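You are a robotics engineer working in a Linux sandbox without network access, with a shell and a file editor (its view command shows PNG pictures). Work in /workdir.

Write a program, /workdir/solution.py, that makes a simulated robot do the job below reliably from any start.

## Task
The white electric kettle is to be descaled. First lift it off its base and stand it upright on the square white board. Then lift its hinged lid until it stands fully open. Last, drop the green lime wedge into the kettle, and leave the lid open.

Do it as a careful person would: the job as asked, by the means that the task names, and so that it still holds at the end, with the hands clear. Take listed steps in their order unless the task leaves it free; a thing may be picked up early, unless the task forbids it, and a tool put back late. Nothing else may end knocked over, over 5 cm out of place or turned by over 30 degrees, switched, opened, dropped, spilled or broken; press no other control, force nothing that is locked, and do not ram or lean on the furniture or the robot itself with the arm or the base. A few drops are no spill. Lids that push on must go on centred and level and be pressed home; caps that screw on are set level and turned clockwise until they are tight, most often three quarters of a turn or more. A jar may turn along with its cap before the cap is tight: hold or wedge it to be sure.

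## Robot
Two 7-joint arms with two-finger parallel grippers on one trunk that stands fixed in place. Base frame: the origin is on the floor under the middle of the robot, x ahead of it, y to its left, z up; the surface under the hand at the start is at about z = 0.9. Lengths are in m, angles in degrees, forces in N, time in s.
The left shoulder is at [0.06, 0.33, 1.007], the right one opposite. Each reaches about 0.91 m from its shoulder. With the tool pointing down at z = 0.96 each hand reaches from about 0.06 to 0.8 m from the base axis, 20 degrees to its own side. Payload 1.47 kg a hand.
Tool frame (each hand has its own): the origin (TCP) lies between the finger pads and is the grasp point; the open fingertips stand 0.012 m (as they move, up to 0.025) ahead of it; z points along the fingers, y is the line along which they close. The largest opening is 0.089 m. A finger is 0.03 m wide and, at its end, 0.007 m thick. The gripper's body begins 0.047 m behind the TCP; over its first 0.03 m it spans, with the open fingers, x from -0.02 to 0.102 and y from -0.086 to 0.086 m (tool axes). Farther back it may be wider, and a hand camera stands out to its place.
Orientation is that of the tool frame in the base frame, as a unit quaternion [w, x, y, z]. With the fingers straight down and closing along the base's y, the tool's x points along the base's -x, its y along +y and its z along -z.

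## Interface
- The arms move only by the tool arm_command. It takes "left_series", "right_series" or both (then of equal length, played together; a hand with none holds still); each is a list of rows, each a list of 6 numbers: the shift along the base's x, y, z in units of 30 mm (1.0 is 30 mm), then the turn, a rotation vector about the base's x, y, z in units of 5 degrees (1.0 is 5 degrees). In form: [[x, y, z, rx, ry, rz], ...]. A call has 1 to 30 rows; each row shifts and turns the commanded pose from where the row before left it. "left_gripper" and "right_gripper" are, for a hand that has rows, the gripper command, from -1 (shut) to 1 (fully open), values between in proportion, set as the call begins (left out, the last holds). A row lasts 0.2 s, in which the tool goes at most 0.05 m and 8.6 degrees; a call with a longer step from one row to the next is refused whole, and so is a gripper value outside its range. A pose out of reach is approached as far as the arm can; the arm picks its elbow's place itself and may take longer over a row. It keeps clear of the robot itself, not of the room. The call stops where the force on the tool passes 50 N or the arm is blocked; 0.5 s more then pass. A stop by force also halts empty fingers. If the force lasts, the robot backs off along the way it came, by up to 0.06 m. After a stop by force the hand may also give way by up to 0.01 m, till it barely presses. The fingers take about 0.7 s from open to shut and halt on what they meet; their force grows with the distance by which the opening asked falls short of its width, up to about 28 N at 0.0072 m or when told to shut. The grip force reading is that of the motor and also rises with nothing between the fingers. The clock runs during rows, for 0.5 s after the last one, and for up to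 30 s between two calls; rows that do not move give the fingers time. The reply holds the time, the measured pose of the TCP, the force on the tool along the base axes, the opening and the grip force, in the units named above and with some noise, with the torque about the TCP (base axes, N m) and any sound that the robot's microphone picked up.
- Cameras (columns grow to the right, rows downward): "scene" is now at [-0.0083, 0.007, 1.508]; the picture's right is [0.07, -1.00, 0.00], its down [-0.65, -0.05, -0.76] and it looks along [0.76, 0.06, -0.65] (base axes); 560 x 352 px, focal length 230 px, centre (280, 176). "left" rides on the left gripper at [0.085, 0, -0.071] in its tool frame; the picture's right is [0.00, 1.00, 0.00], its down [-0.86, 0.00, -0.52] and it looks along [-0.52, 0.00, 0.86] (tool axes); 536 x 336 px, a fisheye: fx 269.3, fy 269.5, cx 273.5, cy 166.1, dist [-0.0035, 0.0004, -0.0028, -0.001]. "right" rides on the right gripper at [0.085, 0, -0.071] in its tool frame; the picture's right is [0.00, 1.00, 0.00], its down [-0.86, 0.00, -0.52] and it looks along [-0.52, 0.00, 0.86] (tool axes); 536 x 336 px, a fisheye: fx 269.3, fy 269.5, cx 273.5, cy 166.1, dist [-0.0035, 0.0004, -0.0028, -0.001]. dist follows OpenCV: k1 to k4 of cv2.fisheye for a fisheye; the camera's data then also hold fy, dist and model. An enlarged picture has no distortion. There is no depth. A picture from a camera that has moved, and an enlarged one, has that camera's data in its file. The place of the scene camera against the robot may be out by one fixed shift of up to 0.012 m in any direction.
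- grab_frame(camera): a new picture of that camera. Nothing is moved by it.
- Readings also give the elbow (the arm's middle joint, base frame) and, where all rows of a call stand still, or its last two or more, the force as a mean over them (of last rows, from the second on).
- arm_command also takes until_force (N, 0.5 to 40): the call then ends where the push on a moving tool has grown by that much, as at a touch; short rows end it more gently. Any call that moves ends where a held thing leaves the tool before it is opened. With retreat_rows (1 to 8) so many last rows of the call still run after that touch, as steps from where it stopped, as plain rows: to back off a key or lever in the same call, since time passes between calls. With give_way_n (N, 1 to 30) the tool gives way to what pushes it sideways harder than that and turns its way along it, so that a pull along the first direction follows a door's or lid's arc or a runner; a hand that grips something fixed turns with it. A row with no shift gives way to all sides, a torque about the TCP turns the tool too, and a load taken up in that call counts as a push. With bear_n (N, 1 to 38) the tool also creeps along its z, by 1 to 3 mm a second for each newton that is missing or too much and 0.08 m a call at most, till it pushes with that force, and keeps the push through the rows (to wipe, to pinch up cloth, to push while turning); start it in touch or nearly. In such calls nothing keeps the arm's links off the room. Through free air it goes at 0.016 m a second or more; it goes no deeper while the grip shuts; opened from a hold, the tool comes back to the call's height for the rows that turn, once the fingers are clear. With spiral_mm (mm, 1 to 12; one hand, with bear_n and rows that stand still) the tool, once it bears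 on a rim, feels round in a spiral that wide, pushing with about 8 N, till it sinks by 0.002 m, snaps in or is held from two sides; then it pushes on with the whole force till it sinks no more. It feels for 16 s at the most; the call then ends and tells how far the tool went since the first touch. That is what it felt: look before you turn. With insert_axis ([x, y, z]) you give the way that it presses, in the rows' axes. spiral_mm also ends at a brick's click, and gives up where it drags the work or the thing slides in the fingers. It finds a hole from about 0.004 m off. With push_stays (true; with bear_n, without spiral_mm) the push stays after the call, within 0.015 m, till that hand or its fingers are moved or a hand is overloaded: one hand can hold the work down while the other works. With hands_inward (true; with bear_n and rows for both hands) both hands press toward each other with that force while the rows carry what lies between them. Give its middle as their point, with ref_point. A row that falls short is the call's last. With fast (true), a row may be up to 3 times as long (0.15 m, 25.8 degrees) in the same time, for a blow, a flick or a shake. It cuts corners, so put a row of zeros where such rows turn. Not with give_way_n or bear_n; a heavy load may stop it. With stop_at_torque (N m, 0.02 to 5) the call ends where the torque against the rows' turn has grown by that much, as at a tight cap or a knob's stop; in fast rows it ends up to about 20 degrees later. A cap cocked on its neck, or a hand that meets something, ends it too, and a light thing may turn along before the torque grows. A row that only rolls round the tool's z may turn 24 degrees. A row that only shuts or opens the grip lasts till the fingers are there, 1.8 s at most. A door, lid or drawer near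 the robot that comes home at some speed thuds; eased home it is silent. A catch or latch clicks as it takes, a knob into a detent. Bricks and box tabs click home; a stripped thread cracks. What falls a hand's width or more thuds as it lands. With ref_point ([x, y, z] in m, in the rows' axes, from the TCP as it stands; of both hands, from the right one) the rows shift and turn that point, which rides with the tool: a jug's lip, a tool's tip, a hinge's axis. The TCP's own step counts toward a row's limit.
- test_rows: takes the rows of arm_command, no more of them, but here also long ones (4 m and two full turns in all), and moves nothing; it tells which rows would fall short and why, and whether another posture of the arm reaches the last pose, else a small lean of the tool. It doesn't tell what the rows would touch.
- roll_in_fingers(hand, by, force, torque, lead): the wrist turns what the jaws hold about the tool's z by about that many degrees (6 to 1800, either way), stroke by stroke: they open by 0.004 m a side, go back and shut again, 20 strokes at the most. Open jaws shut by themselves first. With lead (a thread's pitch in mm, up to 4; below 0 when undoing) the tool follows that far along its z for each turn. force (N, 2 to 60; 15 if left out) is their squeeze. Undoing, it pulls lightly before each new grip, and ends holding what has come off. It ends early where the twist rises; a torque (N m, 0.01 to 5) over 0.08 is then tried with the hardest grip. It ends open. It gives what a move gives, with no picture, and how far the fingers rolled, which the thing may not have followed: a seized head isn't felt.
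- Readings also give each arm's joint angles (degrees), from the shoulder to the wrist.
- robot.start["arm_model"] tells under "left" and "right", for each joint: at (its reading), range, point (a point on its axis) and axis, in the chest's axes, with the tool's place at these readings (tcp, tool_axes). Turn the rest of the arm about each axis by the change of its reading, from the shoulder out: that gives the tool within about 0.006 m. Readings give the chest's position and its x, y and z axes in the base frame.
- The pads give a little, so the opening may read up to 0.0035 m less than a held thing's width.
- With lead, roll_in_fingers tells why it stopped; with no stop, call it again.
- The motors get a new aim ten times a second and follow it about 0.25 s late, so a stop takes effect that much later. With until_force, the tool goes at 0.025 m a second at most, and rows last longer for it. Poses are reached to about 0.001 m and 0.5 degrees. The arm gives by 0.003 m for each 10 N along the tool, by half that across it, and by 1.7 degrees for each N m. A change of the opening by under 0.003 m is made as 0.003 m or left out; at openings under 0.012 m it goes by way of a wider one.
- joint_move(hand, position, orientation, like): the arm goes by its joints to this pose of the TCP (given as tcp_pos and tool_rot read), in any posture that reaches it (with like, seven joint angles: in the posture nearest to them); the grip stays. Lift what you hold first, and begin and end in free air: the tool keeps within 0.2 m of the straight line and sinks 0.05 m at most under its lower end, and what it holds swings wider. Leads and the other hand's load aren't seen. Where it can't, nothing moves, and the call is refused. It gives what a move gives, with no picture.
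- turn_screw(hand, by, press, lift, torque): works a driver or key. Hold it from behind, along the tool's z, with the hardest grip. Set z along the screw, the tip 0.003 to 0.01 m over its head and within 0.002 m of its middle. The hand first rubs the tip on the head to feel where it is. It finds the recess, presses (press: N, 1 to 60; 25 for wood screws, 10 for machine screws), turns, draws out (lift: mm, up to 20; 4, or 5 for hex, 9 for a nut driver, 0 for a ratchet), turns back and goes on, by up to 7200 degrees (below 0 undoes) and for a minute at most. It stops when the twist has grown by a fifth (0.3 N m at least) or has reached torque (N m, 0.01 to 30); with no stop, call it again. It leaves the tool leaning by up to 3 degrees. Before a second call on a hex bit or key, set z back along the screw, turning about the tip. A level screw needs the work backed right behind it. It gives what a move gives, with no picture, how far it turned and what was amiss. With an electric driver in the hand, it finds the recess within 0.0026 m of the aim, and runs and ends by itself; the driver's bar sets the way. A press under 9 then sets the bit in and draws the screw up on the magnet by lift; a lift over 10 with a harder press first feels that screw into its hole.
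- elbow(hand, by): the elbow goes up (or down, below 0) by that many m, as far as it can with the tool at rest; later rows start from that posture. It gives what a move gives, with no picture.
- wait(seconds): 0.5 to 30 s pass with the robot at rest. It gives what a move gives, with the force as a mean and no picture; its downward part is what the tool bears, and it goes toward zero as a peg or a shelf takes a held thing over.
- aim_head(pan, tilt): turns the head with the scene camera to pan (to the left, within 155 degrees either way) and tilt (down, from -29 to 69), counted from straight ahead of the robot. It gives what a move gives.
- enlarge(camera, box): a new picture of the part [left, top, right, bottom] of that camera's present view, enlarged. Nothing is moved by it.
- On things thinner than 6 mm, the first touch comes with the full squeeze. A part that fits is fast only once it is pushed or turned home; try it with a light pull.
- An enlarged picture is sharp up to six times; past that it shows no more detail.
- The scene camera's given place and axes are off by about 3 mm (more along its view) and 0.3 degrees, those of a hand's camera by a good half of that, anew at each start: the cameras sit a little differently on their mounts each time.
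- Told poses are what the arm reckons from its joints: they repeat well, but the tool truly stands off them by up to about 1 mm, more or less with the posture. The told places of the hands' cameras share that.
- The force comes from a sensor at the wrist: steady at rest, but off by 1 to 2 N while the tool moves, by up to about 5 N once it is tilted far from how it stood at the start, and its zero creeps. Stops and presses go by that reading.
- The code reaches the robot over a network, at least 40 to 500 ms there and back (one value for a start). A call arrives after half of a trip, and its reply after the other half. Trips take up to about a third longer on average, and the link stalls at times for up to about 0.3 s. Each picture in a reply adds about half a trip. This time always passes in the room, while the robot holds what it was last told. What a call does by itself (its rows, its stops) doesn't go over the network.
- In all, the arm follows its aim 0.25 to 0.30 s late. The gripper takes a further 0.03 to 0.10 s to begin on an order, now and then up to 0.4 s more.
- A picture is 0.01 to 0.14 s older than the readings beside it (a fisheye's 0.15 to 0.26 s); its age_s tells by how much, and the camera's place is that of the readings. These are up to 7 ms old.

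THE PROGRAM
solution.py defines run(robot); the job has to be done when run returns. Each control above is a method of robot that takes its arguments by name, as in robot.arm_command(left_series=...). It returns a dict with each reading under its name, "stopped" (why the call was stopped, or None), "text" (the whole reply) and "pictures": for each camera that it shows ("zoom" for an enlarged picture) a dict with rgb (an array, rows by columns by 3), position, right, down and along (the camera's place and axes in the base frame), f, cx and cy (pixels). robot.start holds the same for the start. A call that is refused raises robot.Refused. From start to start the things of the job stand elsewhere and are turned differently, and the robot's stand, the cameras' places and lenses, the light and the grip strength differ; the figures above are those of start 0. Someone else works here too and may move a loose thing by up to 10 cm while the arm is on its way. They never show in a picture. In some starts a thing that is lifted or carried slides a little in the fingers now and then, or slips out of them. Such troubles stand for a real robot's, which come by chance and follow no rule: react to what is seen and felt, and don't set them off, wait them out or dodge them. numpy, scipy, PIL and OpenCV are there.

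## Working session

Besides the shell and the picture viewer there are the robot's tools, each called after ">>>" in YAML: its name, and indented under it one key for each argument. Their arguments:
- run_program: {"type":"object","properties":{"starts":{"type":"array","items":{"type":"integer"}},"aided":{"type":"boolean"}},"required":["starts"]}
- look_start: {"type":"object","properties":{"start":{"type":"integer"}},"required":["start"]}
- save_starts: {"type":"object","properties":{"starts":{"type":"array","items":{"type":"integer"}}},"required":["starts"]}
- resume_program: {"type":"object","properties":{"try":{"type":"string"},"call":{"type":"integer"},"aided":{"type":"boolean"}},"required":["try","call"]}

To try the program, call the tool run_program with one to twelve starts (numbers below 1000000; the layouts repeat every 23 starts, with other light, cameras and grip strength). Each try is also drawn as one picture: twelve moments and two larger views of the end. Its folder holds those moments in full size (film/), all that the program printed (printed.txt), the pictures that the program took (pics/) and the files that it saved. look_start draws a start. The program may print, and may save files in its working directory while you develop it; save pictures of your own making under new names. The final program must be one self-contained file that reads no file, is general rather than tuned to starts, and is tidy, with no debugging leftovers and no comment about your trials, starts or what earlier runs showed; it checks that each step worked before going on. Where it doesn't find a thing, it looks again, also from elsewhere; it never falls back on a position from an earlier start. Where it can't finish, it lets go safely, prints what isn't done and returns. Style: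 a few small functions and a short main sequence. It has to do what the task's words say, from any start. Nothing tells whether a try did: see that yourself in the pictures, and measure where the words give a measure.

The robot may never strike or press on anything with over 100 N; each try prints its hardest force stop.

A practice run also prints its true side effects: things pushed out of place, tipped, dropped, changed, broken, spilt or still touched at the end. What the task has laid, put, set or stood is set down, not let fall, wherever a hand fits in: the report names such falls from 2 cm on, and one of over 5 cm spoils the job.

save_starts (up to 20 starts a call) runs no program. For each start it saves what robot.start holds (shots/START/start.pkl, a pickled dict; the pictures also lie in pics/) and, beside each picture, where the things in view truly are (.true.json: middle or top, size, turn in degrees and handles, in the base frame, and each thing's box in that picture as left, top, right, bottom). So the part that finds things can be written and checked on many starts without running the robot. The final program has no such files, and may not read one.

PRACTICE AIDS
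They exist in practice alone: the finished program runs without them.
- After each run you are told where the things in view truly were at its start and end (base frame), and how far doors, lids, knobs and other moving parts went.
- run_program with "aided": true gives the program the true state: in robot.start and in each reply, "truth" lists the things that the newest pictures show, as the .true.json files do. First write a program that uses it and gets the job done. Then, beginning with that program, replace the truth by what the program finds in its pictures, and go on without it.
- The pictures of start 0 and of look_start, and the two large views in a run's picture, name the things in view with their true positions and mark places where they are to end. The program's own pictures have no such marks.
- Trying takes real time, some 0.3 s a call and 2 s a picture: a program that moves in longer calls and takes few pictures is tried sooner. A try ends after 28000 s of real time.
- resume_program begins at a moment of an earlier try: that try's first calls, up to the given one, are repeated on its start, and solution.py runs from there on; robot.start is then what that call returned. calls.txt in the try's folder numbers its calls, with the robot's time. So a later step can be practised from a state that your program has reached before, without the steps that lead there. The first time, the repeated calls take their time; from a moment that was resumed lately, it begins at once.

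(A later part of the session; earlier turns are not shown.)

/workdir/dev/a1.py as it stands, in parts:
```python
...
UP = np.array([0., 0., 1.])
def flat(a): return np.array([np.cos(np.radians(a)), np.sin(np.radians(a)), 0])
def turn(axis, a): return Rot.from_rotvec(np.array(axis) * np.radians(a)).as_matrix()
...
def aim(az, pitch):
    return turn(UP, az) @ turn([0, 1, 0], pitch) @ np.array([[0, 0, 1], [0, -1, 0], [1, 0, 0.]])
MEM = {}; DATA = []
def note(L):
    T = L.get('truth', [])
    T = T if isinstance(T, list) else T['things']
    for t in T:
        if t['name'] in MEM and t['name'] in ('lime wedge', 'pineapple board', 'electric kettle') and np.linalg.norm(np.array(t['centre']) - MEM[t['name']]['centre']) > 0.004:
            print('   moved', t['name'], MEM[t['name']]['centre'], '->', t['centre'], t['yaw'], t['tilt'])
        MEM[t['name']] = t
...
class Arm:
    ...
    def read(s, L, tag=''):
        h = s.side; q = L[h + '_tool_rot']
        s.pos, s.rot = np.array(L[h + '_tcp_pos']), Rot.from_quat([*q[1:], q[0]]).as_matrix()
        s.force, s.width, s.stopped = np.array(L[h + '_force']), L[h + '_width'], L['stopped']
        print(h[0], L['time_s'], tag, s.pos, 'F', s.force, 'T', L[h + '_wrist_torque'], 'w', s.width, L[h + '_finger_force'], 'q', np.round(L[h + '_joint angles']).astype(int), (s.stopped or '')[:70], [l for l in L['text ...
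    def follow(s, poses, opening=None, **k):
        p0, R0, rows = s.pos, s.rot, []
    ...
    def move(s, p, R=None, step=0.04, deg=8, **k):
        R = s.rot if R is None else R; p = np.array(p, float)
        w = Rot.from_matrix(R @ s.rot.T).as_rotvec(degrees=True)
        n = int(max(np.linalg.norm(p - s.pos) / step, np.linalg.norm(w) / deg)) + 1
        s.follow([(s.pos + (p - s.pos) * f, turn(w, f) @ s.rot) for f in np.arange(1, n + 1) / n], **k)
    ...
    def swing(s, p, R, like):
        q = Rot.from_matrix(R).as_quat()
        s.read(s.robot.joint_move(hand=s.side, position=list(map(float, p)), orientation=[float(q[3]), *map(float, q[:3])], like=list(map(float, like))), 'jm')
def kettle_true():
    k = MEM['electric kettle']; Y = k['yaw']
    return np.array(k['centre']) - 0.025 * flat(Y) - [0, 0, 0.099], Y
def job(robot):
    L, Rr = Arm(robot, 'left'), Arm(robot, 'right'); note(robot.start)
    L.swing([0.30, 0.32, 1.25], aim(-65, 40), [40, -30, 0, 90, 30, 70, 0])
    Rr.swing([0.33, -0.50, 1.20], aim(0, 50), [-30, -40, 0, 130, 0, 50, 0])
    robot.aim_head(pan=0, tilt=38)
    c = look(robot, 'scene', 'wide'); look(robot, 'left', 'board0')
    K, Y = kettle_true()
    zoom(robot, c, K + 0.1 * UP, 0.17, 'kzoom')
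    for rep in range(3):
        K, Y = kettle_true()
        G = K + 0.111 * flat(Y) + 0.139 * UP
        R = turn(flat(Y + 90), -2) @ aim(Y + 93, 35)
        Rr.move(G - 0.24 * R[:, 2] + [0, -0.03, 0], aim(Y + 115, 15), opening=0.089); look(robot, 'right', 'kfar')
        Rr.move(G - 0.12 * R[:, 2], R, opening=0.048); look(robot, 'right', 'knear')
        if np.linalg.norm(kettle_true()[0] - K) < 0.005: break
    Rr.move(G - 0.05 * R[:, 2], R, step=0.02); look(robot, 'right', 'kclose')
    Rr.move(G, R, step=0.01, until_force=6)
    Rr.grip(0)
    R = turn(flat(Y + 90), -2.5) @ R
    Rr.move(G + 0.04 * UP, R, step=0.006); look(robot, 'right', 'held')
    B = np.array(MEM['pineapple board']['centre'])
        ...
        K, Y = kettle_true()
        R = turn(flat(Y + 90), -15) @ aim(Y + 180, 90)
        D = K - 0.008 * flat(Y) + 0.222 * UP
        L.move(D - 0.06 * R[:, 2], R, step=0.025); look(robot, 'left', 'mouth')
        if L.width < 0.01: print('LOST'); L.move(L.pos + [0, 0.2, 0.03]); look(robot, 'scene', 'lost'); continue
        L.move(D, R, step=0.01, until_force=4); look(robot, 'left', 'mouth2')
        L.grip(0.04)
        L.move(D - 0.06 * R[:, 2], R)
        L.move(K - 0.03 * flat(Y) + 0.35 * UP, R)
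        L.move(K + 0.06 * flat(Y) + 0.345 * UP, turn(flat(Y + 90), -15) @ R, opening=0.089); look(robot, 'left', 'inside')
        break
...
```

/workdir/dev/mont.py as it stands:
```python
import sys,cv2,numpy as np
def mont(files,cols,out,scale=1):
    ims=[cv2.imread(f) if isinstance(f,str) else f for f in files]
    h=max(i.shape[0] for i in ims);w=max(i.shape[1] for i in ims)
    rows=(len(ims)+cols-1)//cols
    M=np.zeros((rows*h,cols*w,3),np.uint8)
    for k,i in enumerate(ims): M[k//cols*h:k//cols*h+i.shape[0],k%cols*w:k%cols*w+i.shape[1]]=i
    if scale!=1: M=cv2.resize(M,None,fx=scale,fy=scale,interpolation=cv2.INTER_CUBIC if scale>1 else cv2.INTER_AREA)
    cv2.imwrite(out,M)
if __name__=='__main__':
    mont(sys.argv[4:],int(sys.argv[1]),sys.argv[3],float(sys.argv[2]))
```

>>> run_program:
  starts: [1]
  aided: true

```text
start 1: the program ran to its end; ended at 90 s after 68 calls; force stops 0; side effects: none; picture: runs/007_start1/film.png
truly, at the start (base frame, m): electric kettle middle [0.804, -0.318, 1.017], turned -117.0 degrees; pineapple board middle [0.43, -0.03, 0.906], turned -90.0 degrees; kettle lid middle [0.815, -0.299, 1.116], turned to -0.0 degrees (shut 0.0, open 85.0); lime wedge middle [0.493, 0.392, 0.911], turned 176.0 degrees; urn spigot middle [0.585, 0.006, 1.08], turned to 0.0 degrees (shut 0.0, open 60.0); urn lid middle [0.715, -0.095, 1.285], turned -128.0 degrees
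truly, at the end (base frame, m): electric kettle middle [0.435, -0.055, 1.011], turned -86.0 degrees; pineapple board middle [0.43, -0.03, 0.906], turned -90.0 degrees; kettle lid middle [0.437, -0.072, 1.16], turned to 85.0 degrees (shut 0.0, open 85.0); urn spigot middle [0.585, 0.006, 1.08], turned to 0.0 degrees (shut 0.0, open 60.0); urn lid middle [0.715, -0.095, 1.285], turned -128.0 degrees; kettle switch middle [0.441, -0.135, 0.934], turned to 0.0 degrees (shut 0.0, open 14.0); urn switch middle [0.616, -0.104, 0.972], turned to -12.0 degrees (shut -12.0, open 12.0); coffee urn middle [0.683, -0.07, 1.095], turned -128.0 degrees; blender dial middle [0.671, -0.457, 0.974], turned to 0.0 degrees (shut 0.0, open 90.0); blender lid middle [0.753, -0.496, 1.267], turned -98.0 degrees; blender jar middle [0.749, -0.52, 1.139], turned -98.0 degrees; blender rotor middle [0.753, -0.496, 1.052], turned to 0.0 degrees (shut 0.0, open 360.0); wooden trivet middle [0.715, -0.095, 0.914], turned -128.0 degrees
truly, parts that move: kettle lid turns from 0 (shut) to 85 (open) degrees: -0 at the start, -0 to 85 on the way, 85 at the end; urn spigot turns from 0 (shut) to 60 (open) degrees: 0 at the start, 0 to 0 on the way, 0 at the end; blender dial turns from 0 (shut) to 90 (open) degrees: 0 at the start, 0 to 0 on the way, 0 at the end; blender rotor turns from 0 (shut) to 360 (open) degrees: 0 at the start, 0 to 0 on the way, 0 at the end; kettle switch turns from 0 (shut) to 14 (open) degrees: 0 at the start, 0 to 0 on the way, 0 at the end; urn switch turns from -12 (shut) to 12 (open) degrees: -12 at the start, -12 to -12 on the way, -12 at the end
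 0.8 -4.1] T [-0.56, -0.28, 0.0] w 0.012 26.1 q [-33 -15  25 127  87 102 -24]  []
give [0.0001 0.0009 0.0002]
r 60.0  [ 0.4396 -0.1038  1.1912] F [ 0.  -0.4  1.7] T [-0.26, -0.02, 0.0] w 0.0296 0.1 q [-33 -15  25 127  87 102 -24]  []
r 62.0  [ 0.4471 -0.2051  1.1989] F [-0.2 -0.1  1.9] T [-0.28, -0.02, -0.02] w 0.0296 0.0 q [-38  -8  16 120  79 113 -26]  []
lid 85.0 [ 0.4333 -0.0301  0.912 ] -86.0 [0.43, -0.03, 0.906]
r 63.8  [ 0.3973 -0.355   1.2185] F [-0.3 -0.3  1.9] T [-0.29, -0.03, -0.02] w 0.0296 0.1 q [-46  -1   2 109  68 133 -28]  []
l 65.8 jm [0.4933 0.3918 1.1506] F [ 0.  -0.1  0. ] T [0.01, 0.0, 0.0] w 0.0888 0.1 q [  8  -6 -14  93  -2  93 -11]  []
l 67.0  [0.4922 0.3916 1.0803] F [-0.2 -0.1  0.3] T [0.01, -0.03, 0.0] w 0.0888 0.1 q [  7  -9 -14 107  -2  81 -10]  []
l 68.5  [0.4933 0.3925 0.9643] F [-0.4  0.4 -0.1] T [-0.07, -0.03, 0.0] w 0.046 0.1 q [  7  -6 -14 124  -2  62 -11]  []
l 72.5  [0.4936 0.3925 0.9231] F [-0.2  0.   0.5] T [-0.02, 0.0, 0.01] w 0.0464 0.0 q [  6  -3 -15 128  -1  55 -12] stopped in row 16 (left hand): the force on the tool changed by as muc []
l 73.3  [0.4936 0.3926 0.925 ] F [ 0.1 -0.1 -0.1] T [0.02, 0.01, 0.0] w 0.046 0.1 q [  6  -3 -14 128  -1  55 -11]  []
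l 75.1  [0.4936 0.3925 0.9249] F [0. 0. 0.] T [-0.01, 0.01, 0.0] w 0.022 27.1 q [  6  -3 -14 128  -1  55 -11]  []
l 78.1  [0.4926 0.3926 1.1905] F [ 0.   0.1 -0.3] T [-0.02, 0.0, 0.0] w 0.022 27.3 q [  6  -3 -14  83  -1 100 -12]  []
   moved lime wedge [0.493, 0.392, 0.911] -> [0.491, 0.392, 1.177] 176.0 0
l 82.2  [ 0.4307 -0.0075  1.1917] F [ 0.1 -0.2 -0.6] T [0.01, 0.02, 0.0] w 0.022 26.4 q [ 23   0  14  84  12  87 131]  []
   moved lime wedge [0.491, 0.392, 1.177] -> [0.43, -0.013, 1.179] -87.0 15
l 85.3  [ 0.4328 -0.0212  1.134 ] F [ 0.1 -0.2 -0.7] T [0.01, 0.02, 0.0] w 0.022 26.9 q [ 23  -2  15  95  12  77 130]  []
   moved lime wedge [0.43, -0.013, 1.179] -> [0.432, -0.027, 1.12] -86.0 15
l 87.0  [ 0.4331 -0.0213  1.1345] F [ 0.1  0.  -0.3] T [-0.02, 0.01, 0.0] w 0.0396 0.1 q [ 23  -1  15  94  11  77 131]  ['heard: thud']
l 88.0  [ 0.4314 -0.0062  1.1907] F [ 0.   0.  -0.5] T [-0.02, 0.0, 0.0] w 0.0396 0.0 q [ 22   0  14  84  12  86 131]  []
l 89.0  [ 0.4319 -0.0011  1.2625] F [ 0.1 -0.2 -0.4] T [-0.01, 0.0, 0.01] w 0.0396 0.1 q [ 23   7  15  62  10 101 134]  []
l 90.4  [ 0.4371 -0.0894  1.2574] F [ 0.  -0.1 -0.6] T [-0.04, 0.0, 0.01] w 0.0888 0.0 q [ 25   7  17  70  19  82 135]  []
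   moved lime wedge [0.432, -0.027, 1.12] -> [0.431, -0.032, 0.927] -76.0 0
```

```bash
cd /workdir; D=$(ls -d runs/* | tail -1); ls $D; cat $D/printed.txt | sed 's/ T \[[^]]*\]//' | cut -c1-170;  python3 dev/mont.py 5 0.65 dev/m1.png $(ls $D/pics/*.png | grep -v 000_ )
```

```text
calls.txt
data.pkl
film
film.png
pics
printed.txt
solution.py
l 0.0  [0.3136 0.0694 1.3095] F [0. 0. 0.] w 0.0888 0.1 q [  35   -1   10   57    0  124 -134]  []
r 0.0  [ 0.2551 -0.1932  1.3343] F [0. 0. 0.] w 0.0888 0.2 q [  54  -20  -10   69   -5  130 -138]  []
l 2.2 jm [0.3002 0.3202 1.2496] F [ 0.1 -0.5 -0.5] w 0.0888 0.1 q [ -2 -51 -21 123  33  96 -75]  []
r 5.1 jm [ 0.3295 -0.4996  1.2002] F [-0.2  0.   0.7] w 0.0888 0.0 q [-17 -56 -17 134   6  66 -32]  []
r 8.7  [ 0.5881 -0.3408  1.1955] F [-0.3 -0.3  2.5] w 0.0888 0.1 q [  4 -22   1 143  22 -16 -20]  []
r 10.4  [ 0.6764 -0.352   1.1251] F [-0.5  0.   1.2] w 0.0484 0.0 q [-90 -33  82 118  23  16  11]  []
r 11.9  [ 0.7276 -0.3782  1.0856] F [-0.5 -0.3  0.8] w 0.0484 0.0 q [-112  -32  103  110   24   11   10]  []
r 14.6  [ 0.765  -0.3934  1.0565] F [-0.5 -0.1  1.2] w 0.0484 0.1 q [-127  -36  116  104   26    9    8]  []
r 16.4  [ 0.7651 -0.3944  1.0564] F [-0.7  1.7  1. ] w 0.0227 27.2 q [-127  -36  116  103   26    9    8]  []
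r 18.4  [ 0.7656 -0.3947  1.0957] F [ -0.4  -0.1 -10.5] w 0.0227 26.6 q [-125  -35  111  100   23   16    8]  []
   moved electric kettle [0.804, -0.318, 1.017] -> [0.804, -0.323, 1.054] -118.0 2
r 23.9  [ 0.4192 -0.3809  1.099 ] F [  0.   -0.4 -10.3] w 0.0227 27.1 q [-37 -69  35 162  32  29  -5]  []
   moved electric kettle [0.804, -0.323, 1.054] -> [0.458, -0.309, 1.058] -118.0 2
r 29.2  [ 0.4401 -0.1371  1.078 ] F [ -0.4  -0.5 -10.4] w 0.0227 26.6 q [-16 -56  50 155  42  19  -6]  []
   moved electric kettle [0.458, -0.308, 1.058] -> [0.435, -0.056, 1.035] -87.0 1
r 32.3  [ 0.4401 -0.1383  1.0536] F [-0.5  0.2 -6.2] w 0.0227 27.2 q [-13 -52  52 158  44  12  -7] stopped in row 12 (right hand): the force on the tool changed by as mu 
r 34.9  [ 0.4404 -0.1371  1.0537] F [-2.7 -1.5  2.9] w 0.0464 0.1 q [-14 -52  52 158  44  12  -7]  []
r 37.1  [ 0.3599 -0.1444  1.1108] F [-0.3 -0.3  1. ] w 0.0464 0.0 q [ -6 -77  41 159  36  39   0]  []
   moved electric kettle [0.436, -0.056, 1.035] -> [0.436, -0.056, 1.011] -86.0 0
r 38.5  [ 0.3593 -0.1447  1.2205] F [-0.2 -0.4  0.9] w 0.0464 0.1 q [-13 -71  31 140  28  51  -3]  []
r 40.6  [ 0.4321 -0.0043  1.1934] F [ 0.3 -0.4  0.3] w 0.0324 0.3 q [-86 -23 104  66  23 107  22]  []
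r 41.5  [ 0.4324 -0.0024  1.1536] F [ 0.  -0.2  0.6] w 0.0324 0.0 q [-76 -20 100  78  20  98  23]  []
r 43.4  [ 0.4322 -0.0026  1.1428] F [ 0.1 -0.3  0.2] w 0.0324 0.2 q [-74 -20  98  80  20  96  23] stopped in row 7 (right hand): the force on the tool changed by as muc [
r 44.2  [ 0.4322 -0.0024  1.1439] F [-0.1 -0.3 -0.1] w 0.0324 0.0 q [-75 -20  99  80  20  97  23]  []
r 46.0  [ 0.4323 -0.0024  1.1439] F [ 0.1 -0.3 -0.1] w 0.012 26.9 q [-75 -20  99  80  20  97  23]  []
r 47.6  [ 0.4334 -0.0118  1.1633] F [-0.7  2.2 -0.6] w 0.012 26.8 q [-47 -10  73  90  24  87  22]  []
r 49.2  [ 0.434  -0.0292  1.1786] F [0.6 2.8 0.4] w 0.012 27.2 q [-39 -18  53  98  44  88   9]  []
r 50.8  [ 0.4356 -0.0471  1.1892] F [0.2 2.1 2.8] w 0.012 27.2 q [-36 -20  42 106  58  90  -1]  []
r 52.5  [ 0.4369 -0.0679  1.1948] F [1.1 0.3 2.3] w 0.012 26.7 q [-34 -20  34 114  70  93 -10]  []
r 54.1  [ 0.4385 -0.0891  1.1946] F [-0.2  0.   1.2] w 0.012 27.1 q [-33 -18  28 122  81  98 -18]  []
r 55.7  [ 0.4392 -0.1005  1.1925] F [-0.4 -1.  -0.3] w 0.012 27.1 q [-33 -16  26 125  85 101 -23]  []
r 57.3  [ 0.44   -0.1051  1.1913] F [ 0.1  0.8 -4.1] w 0.012 26.1 q [-33 -15  25 127  87 102 -24]  []
give [0.0001 0.0009 0.0002]
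r 60.0  [ 0.4396 -0.1038  1.1912] F [ 0.  -0.4  1.7] w 0.0296 0.1 q [-33 -15  25 127  87 102 -24]  []
r 62.0  [ 0.4471 -0.2051  1.1989] F [-0.2 -0.1  1.9] w 0.0296 0.0 q [-38  -8  16 120  79 113 -26]  []
lid 85.0 [ 0.4333 -0.0301  0.912 ] -86.0 [0.43, -0.03, 0.906]
r 63.8  [ 0.3973 -0.355   1.2185] F [-0.3 -0.3  1.9] w 0.0296 0.1 q [-46  -1   2 109  68 133 -28]  []
l 65.8 jm [0.4933 0.3918 1.1506] F [ 0.  -0.1  0. ] w 0.0888 0.1 q [  8  -6 -14  93  -2  93 -11]  []
l 67.0  [0.4922 0.3916 1.0803] F [-0.2 -0.1  0.3] w 0.0888 0.1 q [  7  -9 -14 107  -2  81 -10]  []
l 68.5  [0.4933 0.3925 0.9643] F [-0.4  0.4 -0.1] w 0.046 0.1 q [  7  -6 -14 124  -2  62 -11]  []
l 72.5  [0.4936 0.3925 0.9231] F [-0.2  0.   0.5] w 0.0464 0.0 q [  6  -3 -15 128  -1  55 -12] stopped in row 16 (left hand): the force on the tool changed by as muc []
l 73.3  [0.4936 0.3926 0.925 ] F [ 0.1 -0.1 -0.1] w 0.046 0.1 q [  6  -3 -14 128  -1  55 -11]  []
l 75.1  [0.4936 0.3925 0.9249] F [0. 0. 0.] w 0.022 27.1 q [  6  -3 -14 128  -1  55 -11]  []
l 78.1  [0.4926 0.3926 1.1905] F [ 0.   0.1 -0.3] w 0.022 27.3 q [  6  -3 -14  83  -1 100 -12]  []
   moved lime wedge [0.493, 0.392, 0.911] -> [0.491, 0.392, 1.177] 176.0 0
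l 82.2  [ 0.4307 -0.0075  1.1917] F [ 0.1 -0.2 -0.6] w 0.022 26.4 q [ 23   0  14  84  12  87 131]  []
   moved lime wedge [0.491, 0.392, 1.177] -> [0.43, -0.013, 1.179] -87.0 15
l 85.3  [ 0.4328 -0.0212  1.134 ] F [ 0.1 -0.2 -0.7] w 0.022 26.9 q [ 23  -2  15  95  12  77 130]  []
   moved lime wedge [0.43, -0.013, 1.179] -> [0.432, -0.027, 1.12] -86.0 15
l 87.0  [ 0.4331 -0.0213  1.1345] F [ 0.1  0.  -0.3] w 0.0396 0.1 q [ 23  -1  15  94  11  77 131]  ['heard: thud']
l 88.0  [ 0.4314 -0.0062  1.1907] F [ 0.   0.  -0.5] w 0.0396 0.0 q [ 22   0  14  84  12  86 131]  []
l 89.0  [ 0.4319 -0.0011  1.2625] F [ 0.1 -0.2 -0.4] w 0.0396 0.1 q [ 23   7  15  62  10 101 134]  []
l 90.4  [ 0.4371 -0.0894  1.2574] F [ 0.  -0.1 -0.6] w 0.0888 0.0 q [ 25   7  17  70  19  82 135]  []
   moved lime wedge [0.432, -0.027, 1.12] -> [0.431, -0.032, 0.927] -76.0 0
```

View /workdir/dev/m1.png

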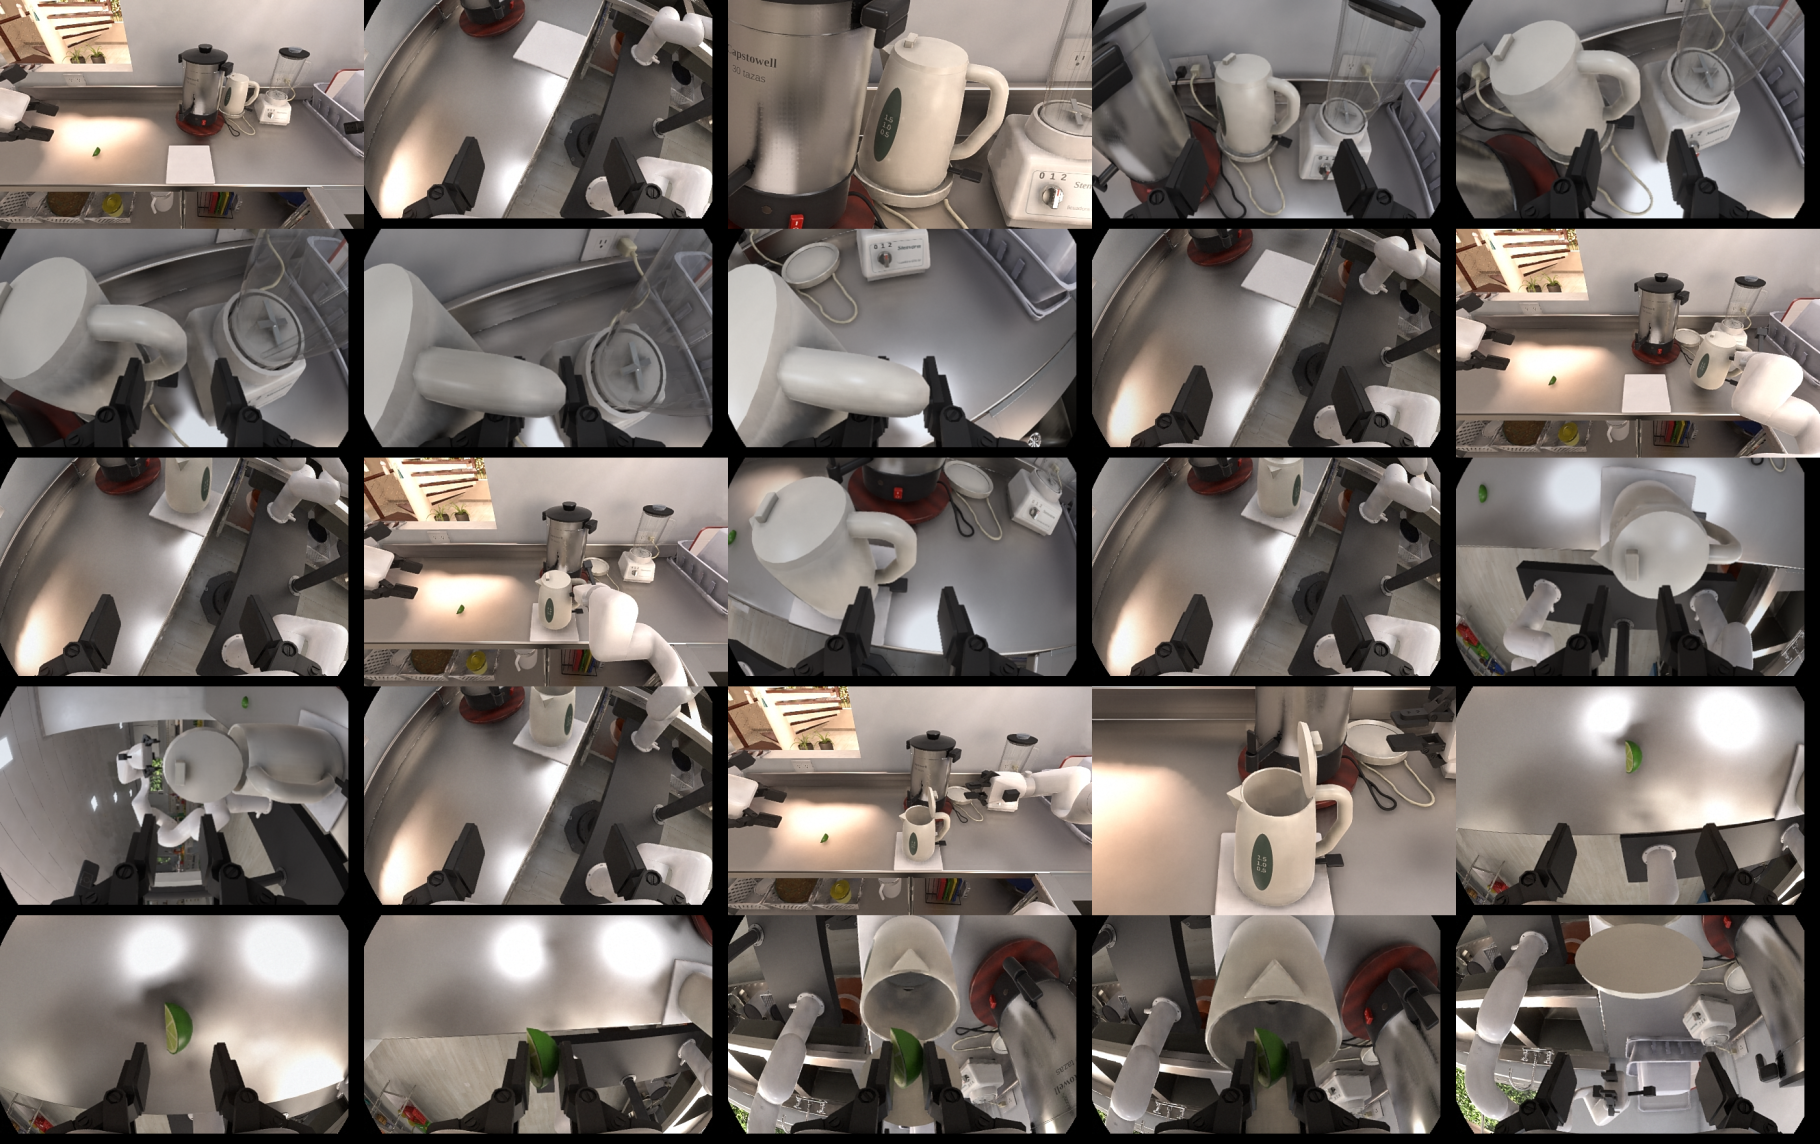

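```bash
cd /workdir; python3 - <<'E'
s=open('dev/a1.py').read()
s=s.replace("L.swing([0.30, 0.32, 1.25], aim(-65, 40), [40, -30, 0, 90, 30, 70, 0])","L.swing([0.30, 0.32, 1.28], aim(-65, 18), [0, -50, -20, 123, 40, 80, -70])")
s=s.replace("Rr.swing([0.33, -0.50, 1.20], aim(0, 50), [-30, -40, 0, 130, 0, 50, 0])","Rr.swing([0.35, -0.48, 1.20], aim(-10, 45), [-25, -40, 0, 130, 0, 50, 0])")
s=s.replace("Rr.move(G - 0.24 * R[:, 2] + [0, -0.03, 0], aim(Y + 115, 15), opening=0.089)","Rr.move(G - 0.22 * R[:, 2] + [0, -0.04, 0], aim(Y + 110, 35), opening=0.089)")
s=s.replace("""        L.move(K - 0.03 * flat(Y) + 0.35 * UP, R)
        L.move(K + 0.06 * flat(Y) + 0.345 * UP, turn(flat(Y + 90), -15) @ R, opening=0.089)""","""        R = turn(flat(Y + 90), 10) @ aim(Y + 180, 90)
        L.move(K - 0.04 * flat(Y) + 0.36 * UP)
        L.move(K + 0.06 * flat(Y) + 0.36 * UP, R, opening=0.089)""")
s=s.replace("""[l for l in L['text'].split('\\n') if 'sound' in l or 'reach' in l or 'heard' in l])""","""[l for l in L['text'].split('\\n') if 'reach' in l or 'heard' in l] or '')""")
s=s.replace("""        if t['name'] in MEM and t['name'] in ('lime wedge', 'pineapple board', 'electric kettle') and np.linalg.norm(np.array(t['centre']) - MEM[t['name']]['centre']) > 0.004:""","""        if t['name'] in MEM and t['name'] in ('lime wedge', 'pineapple board', 'electric kettle') and np.linalg.norm(np.array(t['centre']) - MEM[t['name']]['centre']) > 0.002:""")
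s+="    print('END', MEM['lime wedge']['centre'], MEM['kettle lid']['now'], kettle_true()[0], MEM['pineapple board']['centre'])\n"
open('dev/a1.py','w').write(s)
E
cp dev/a1.py solution.py
```

```text
(no output)
```

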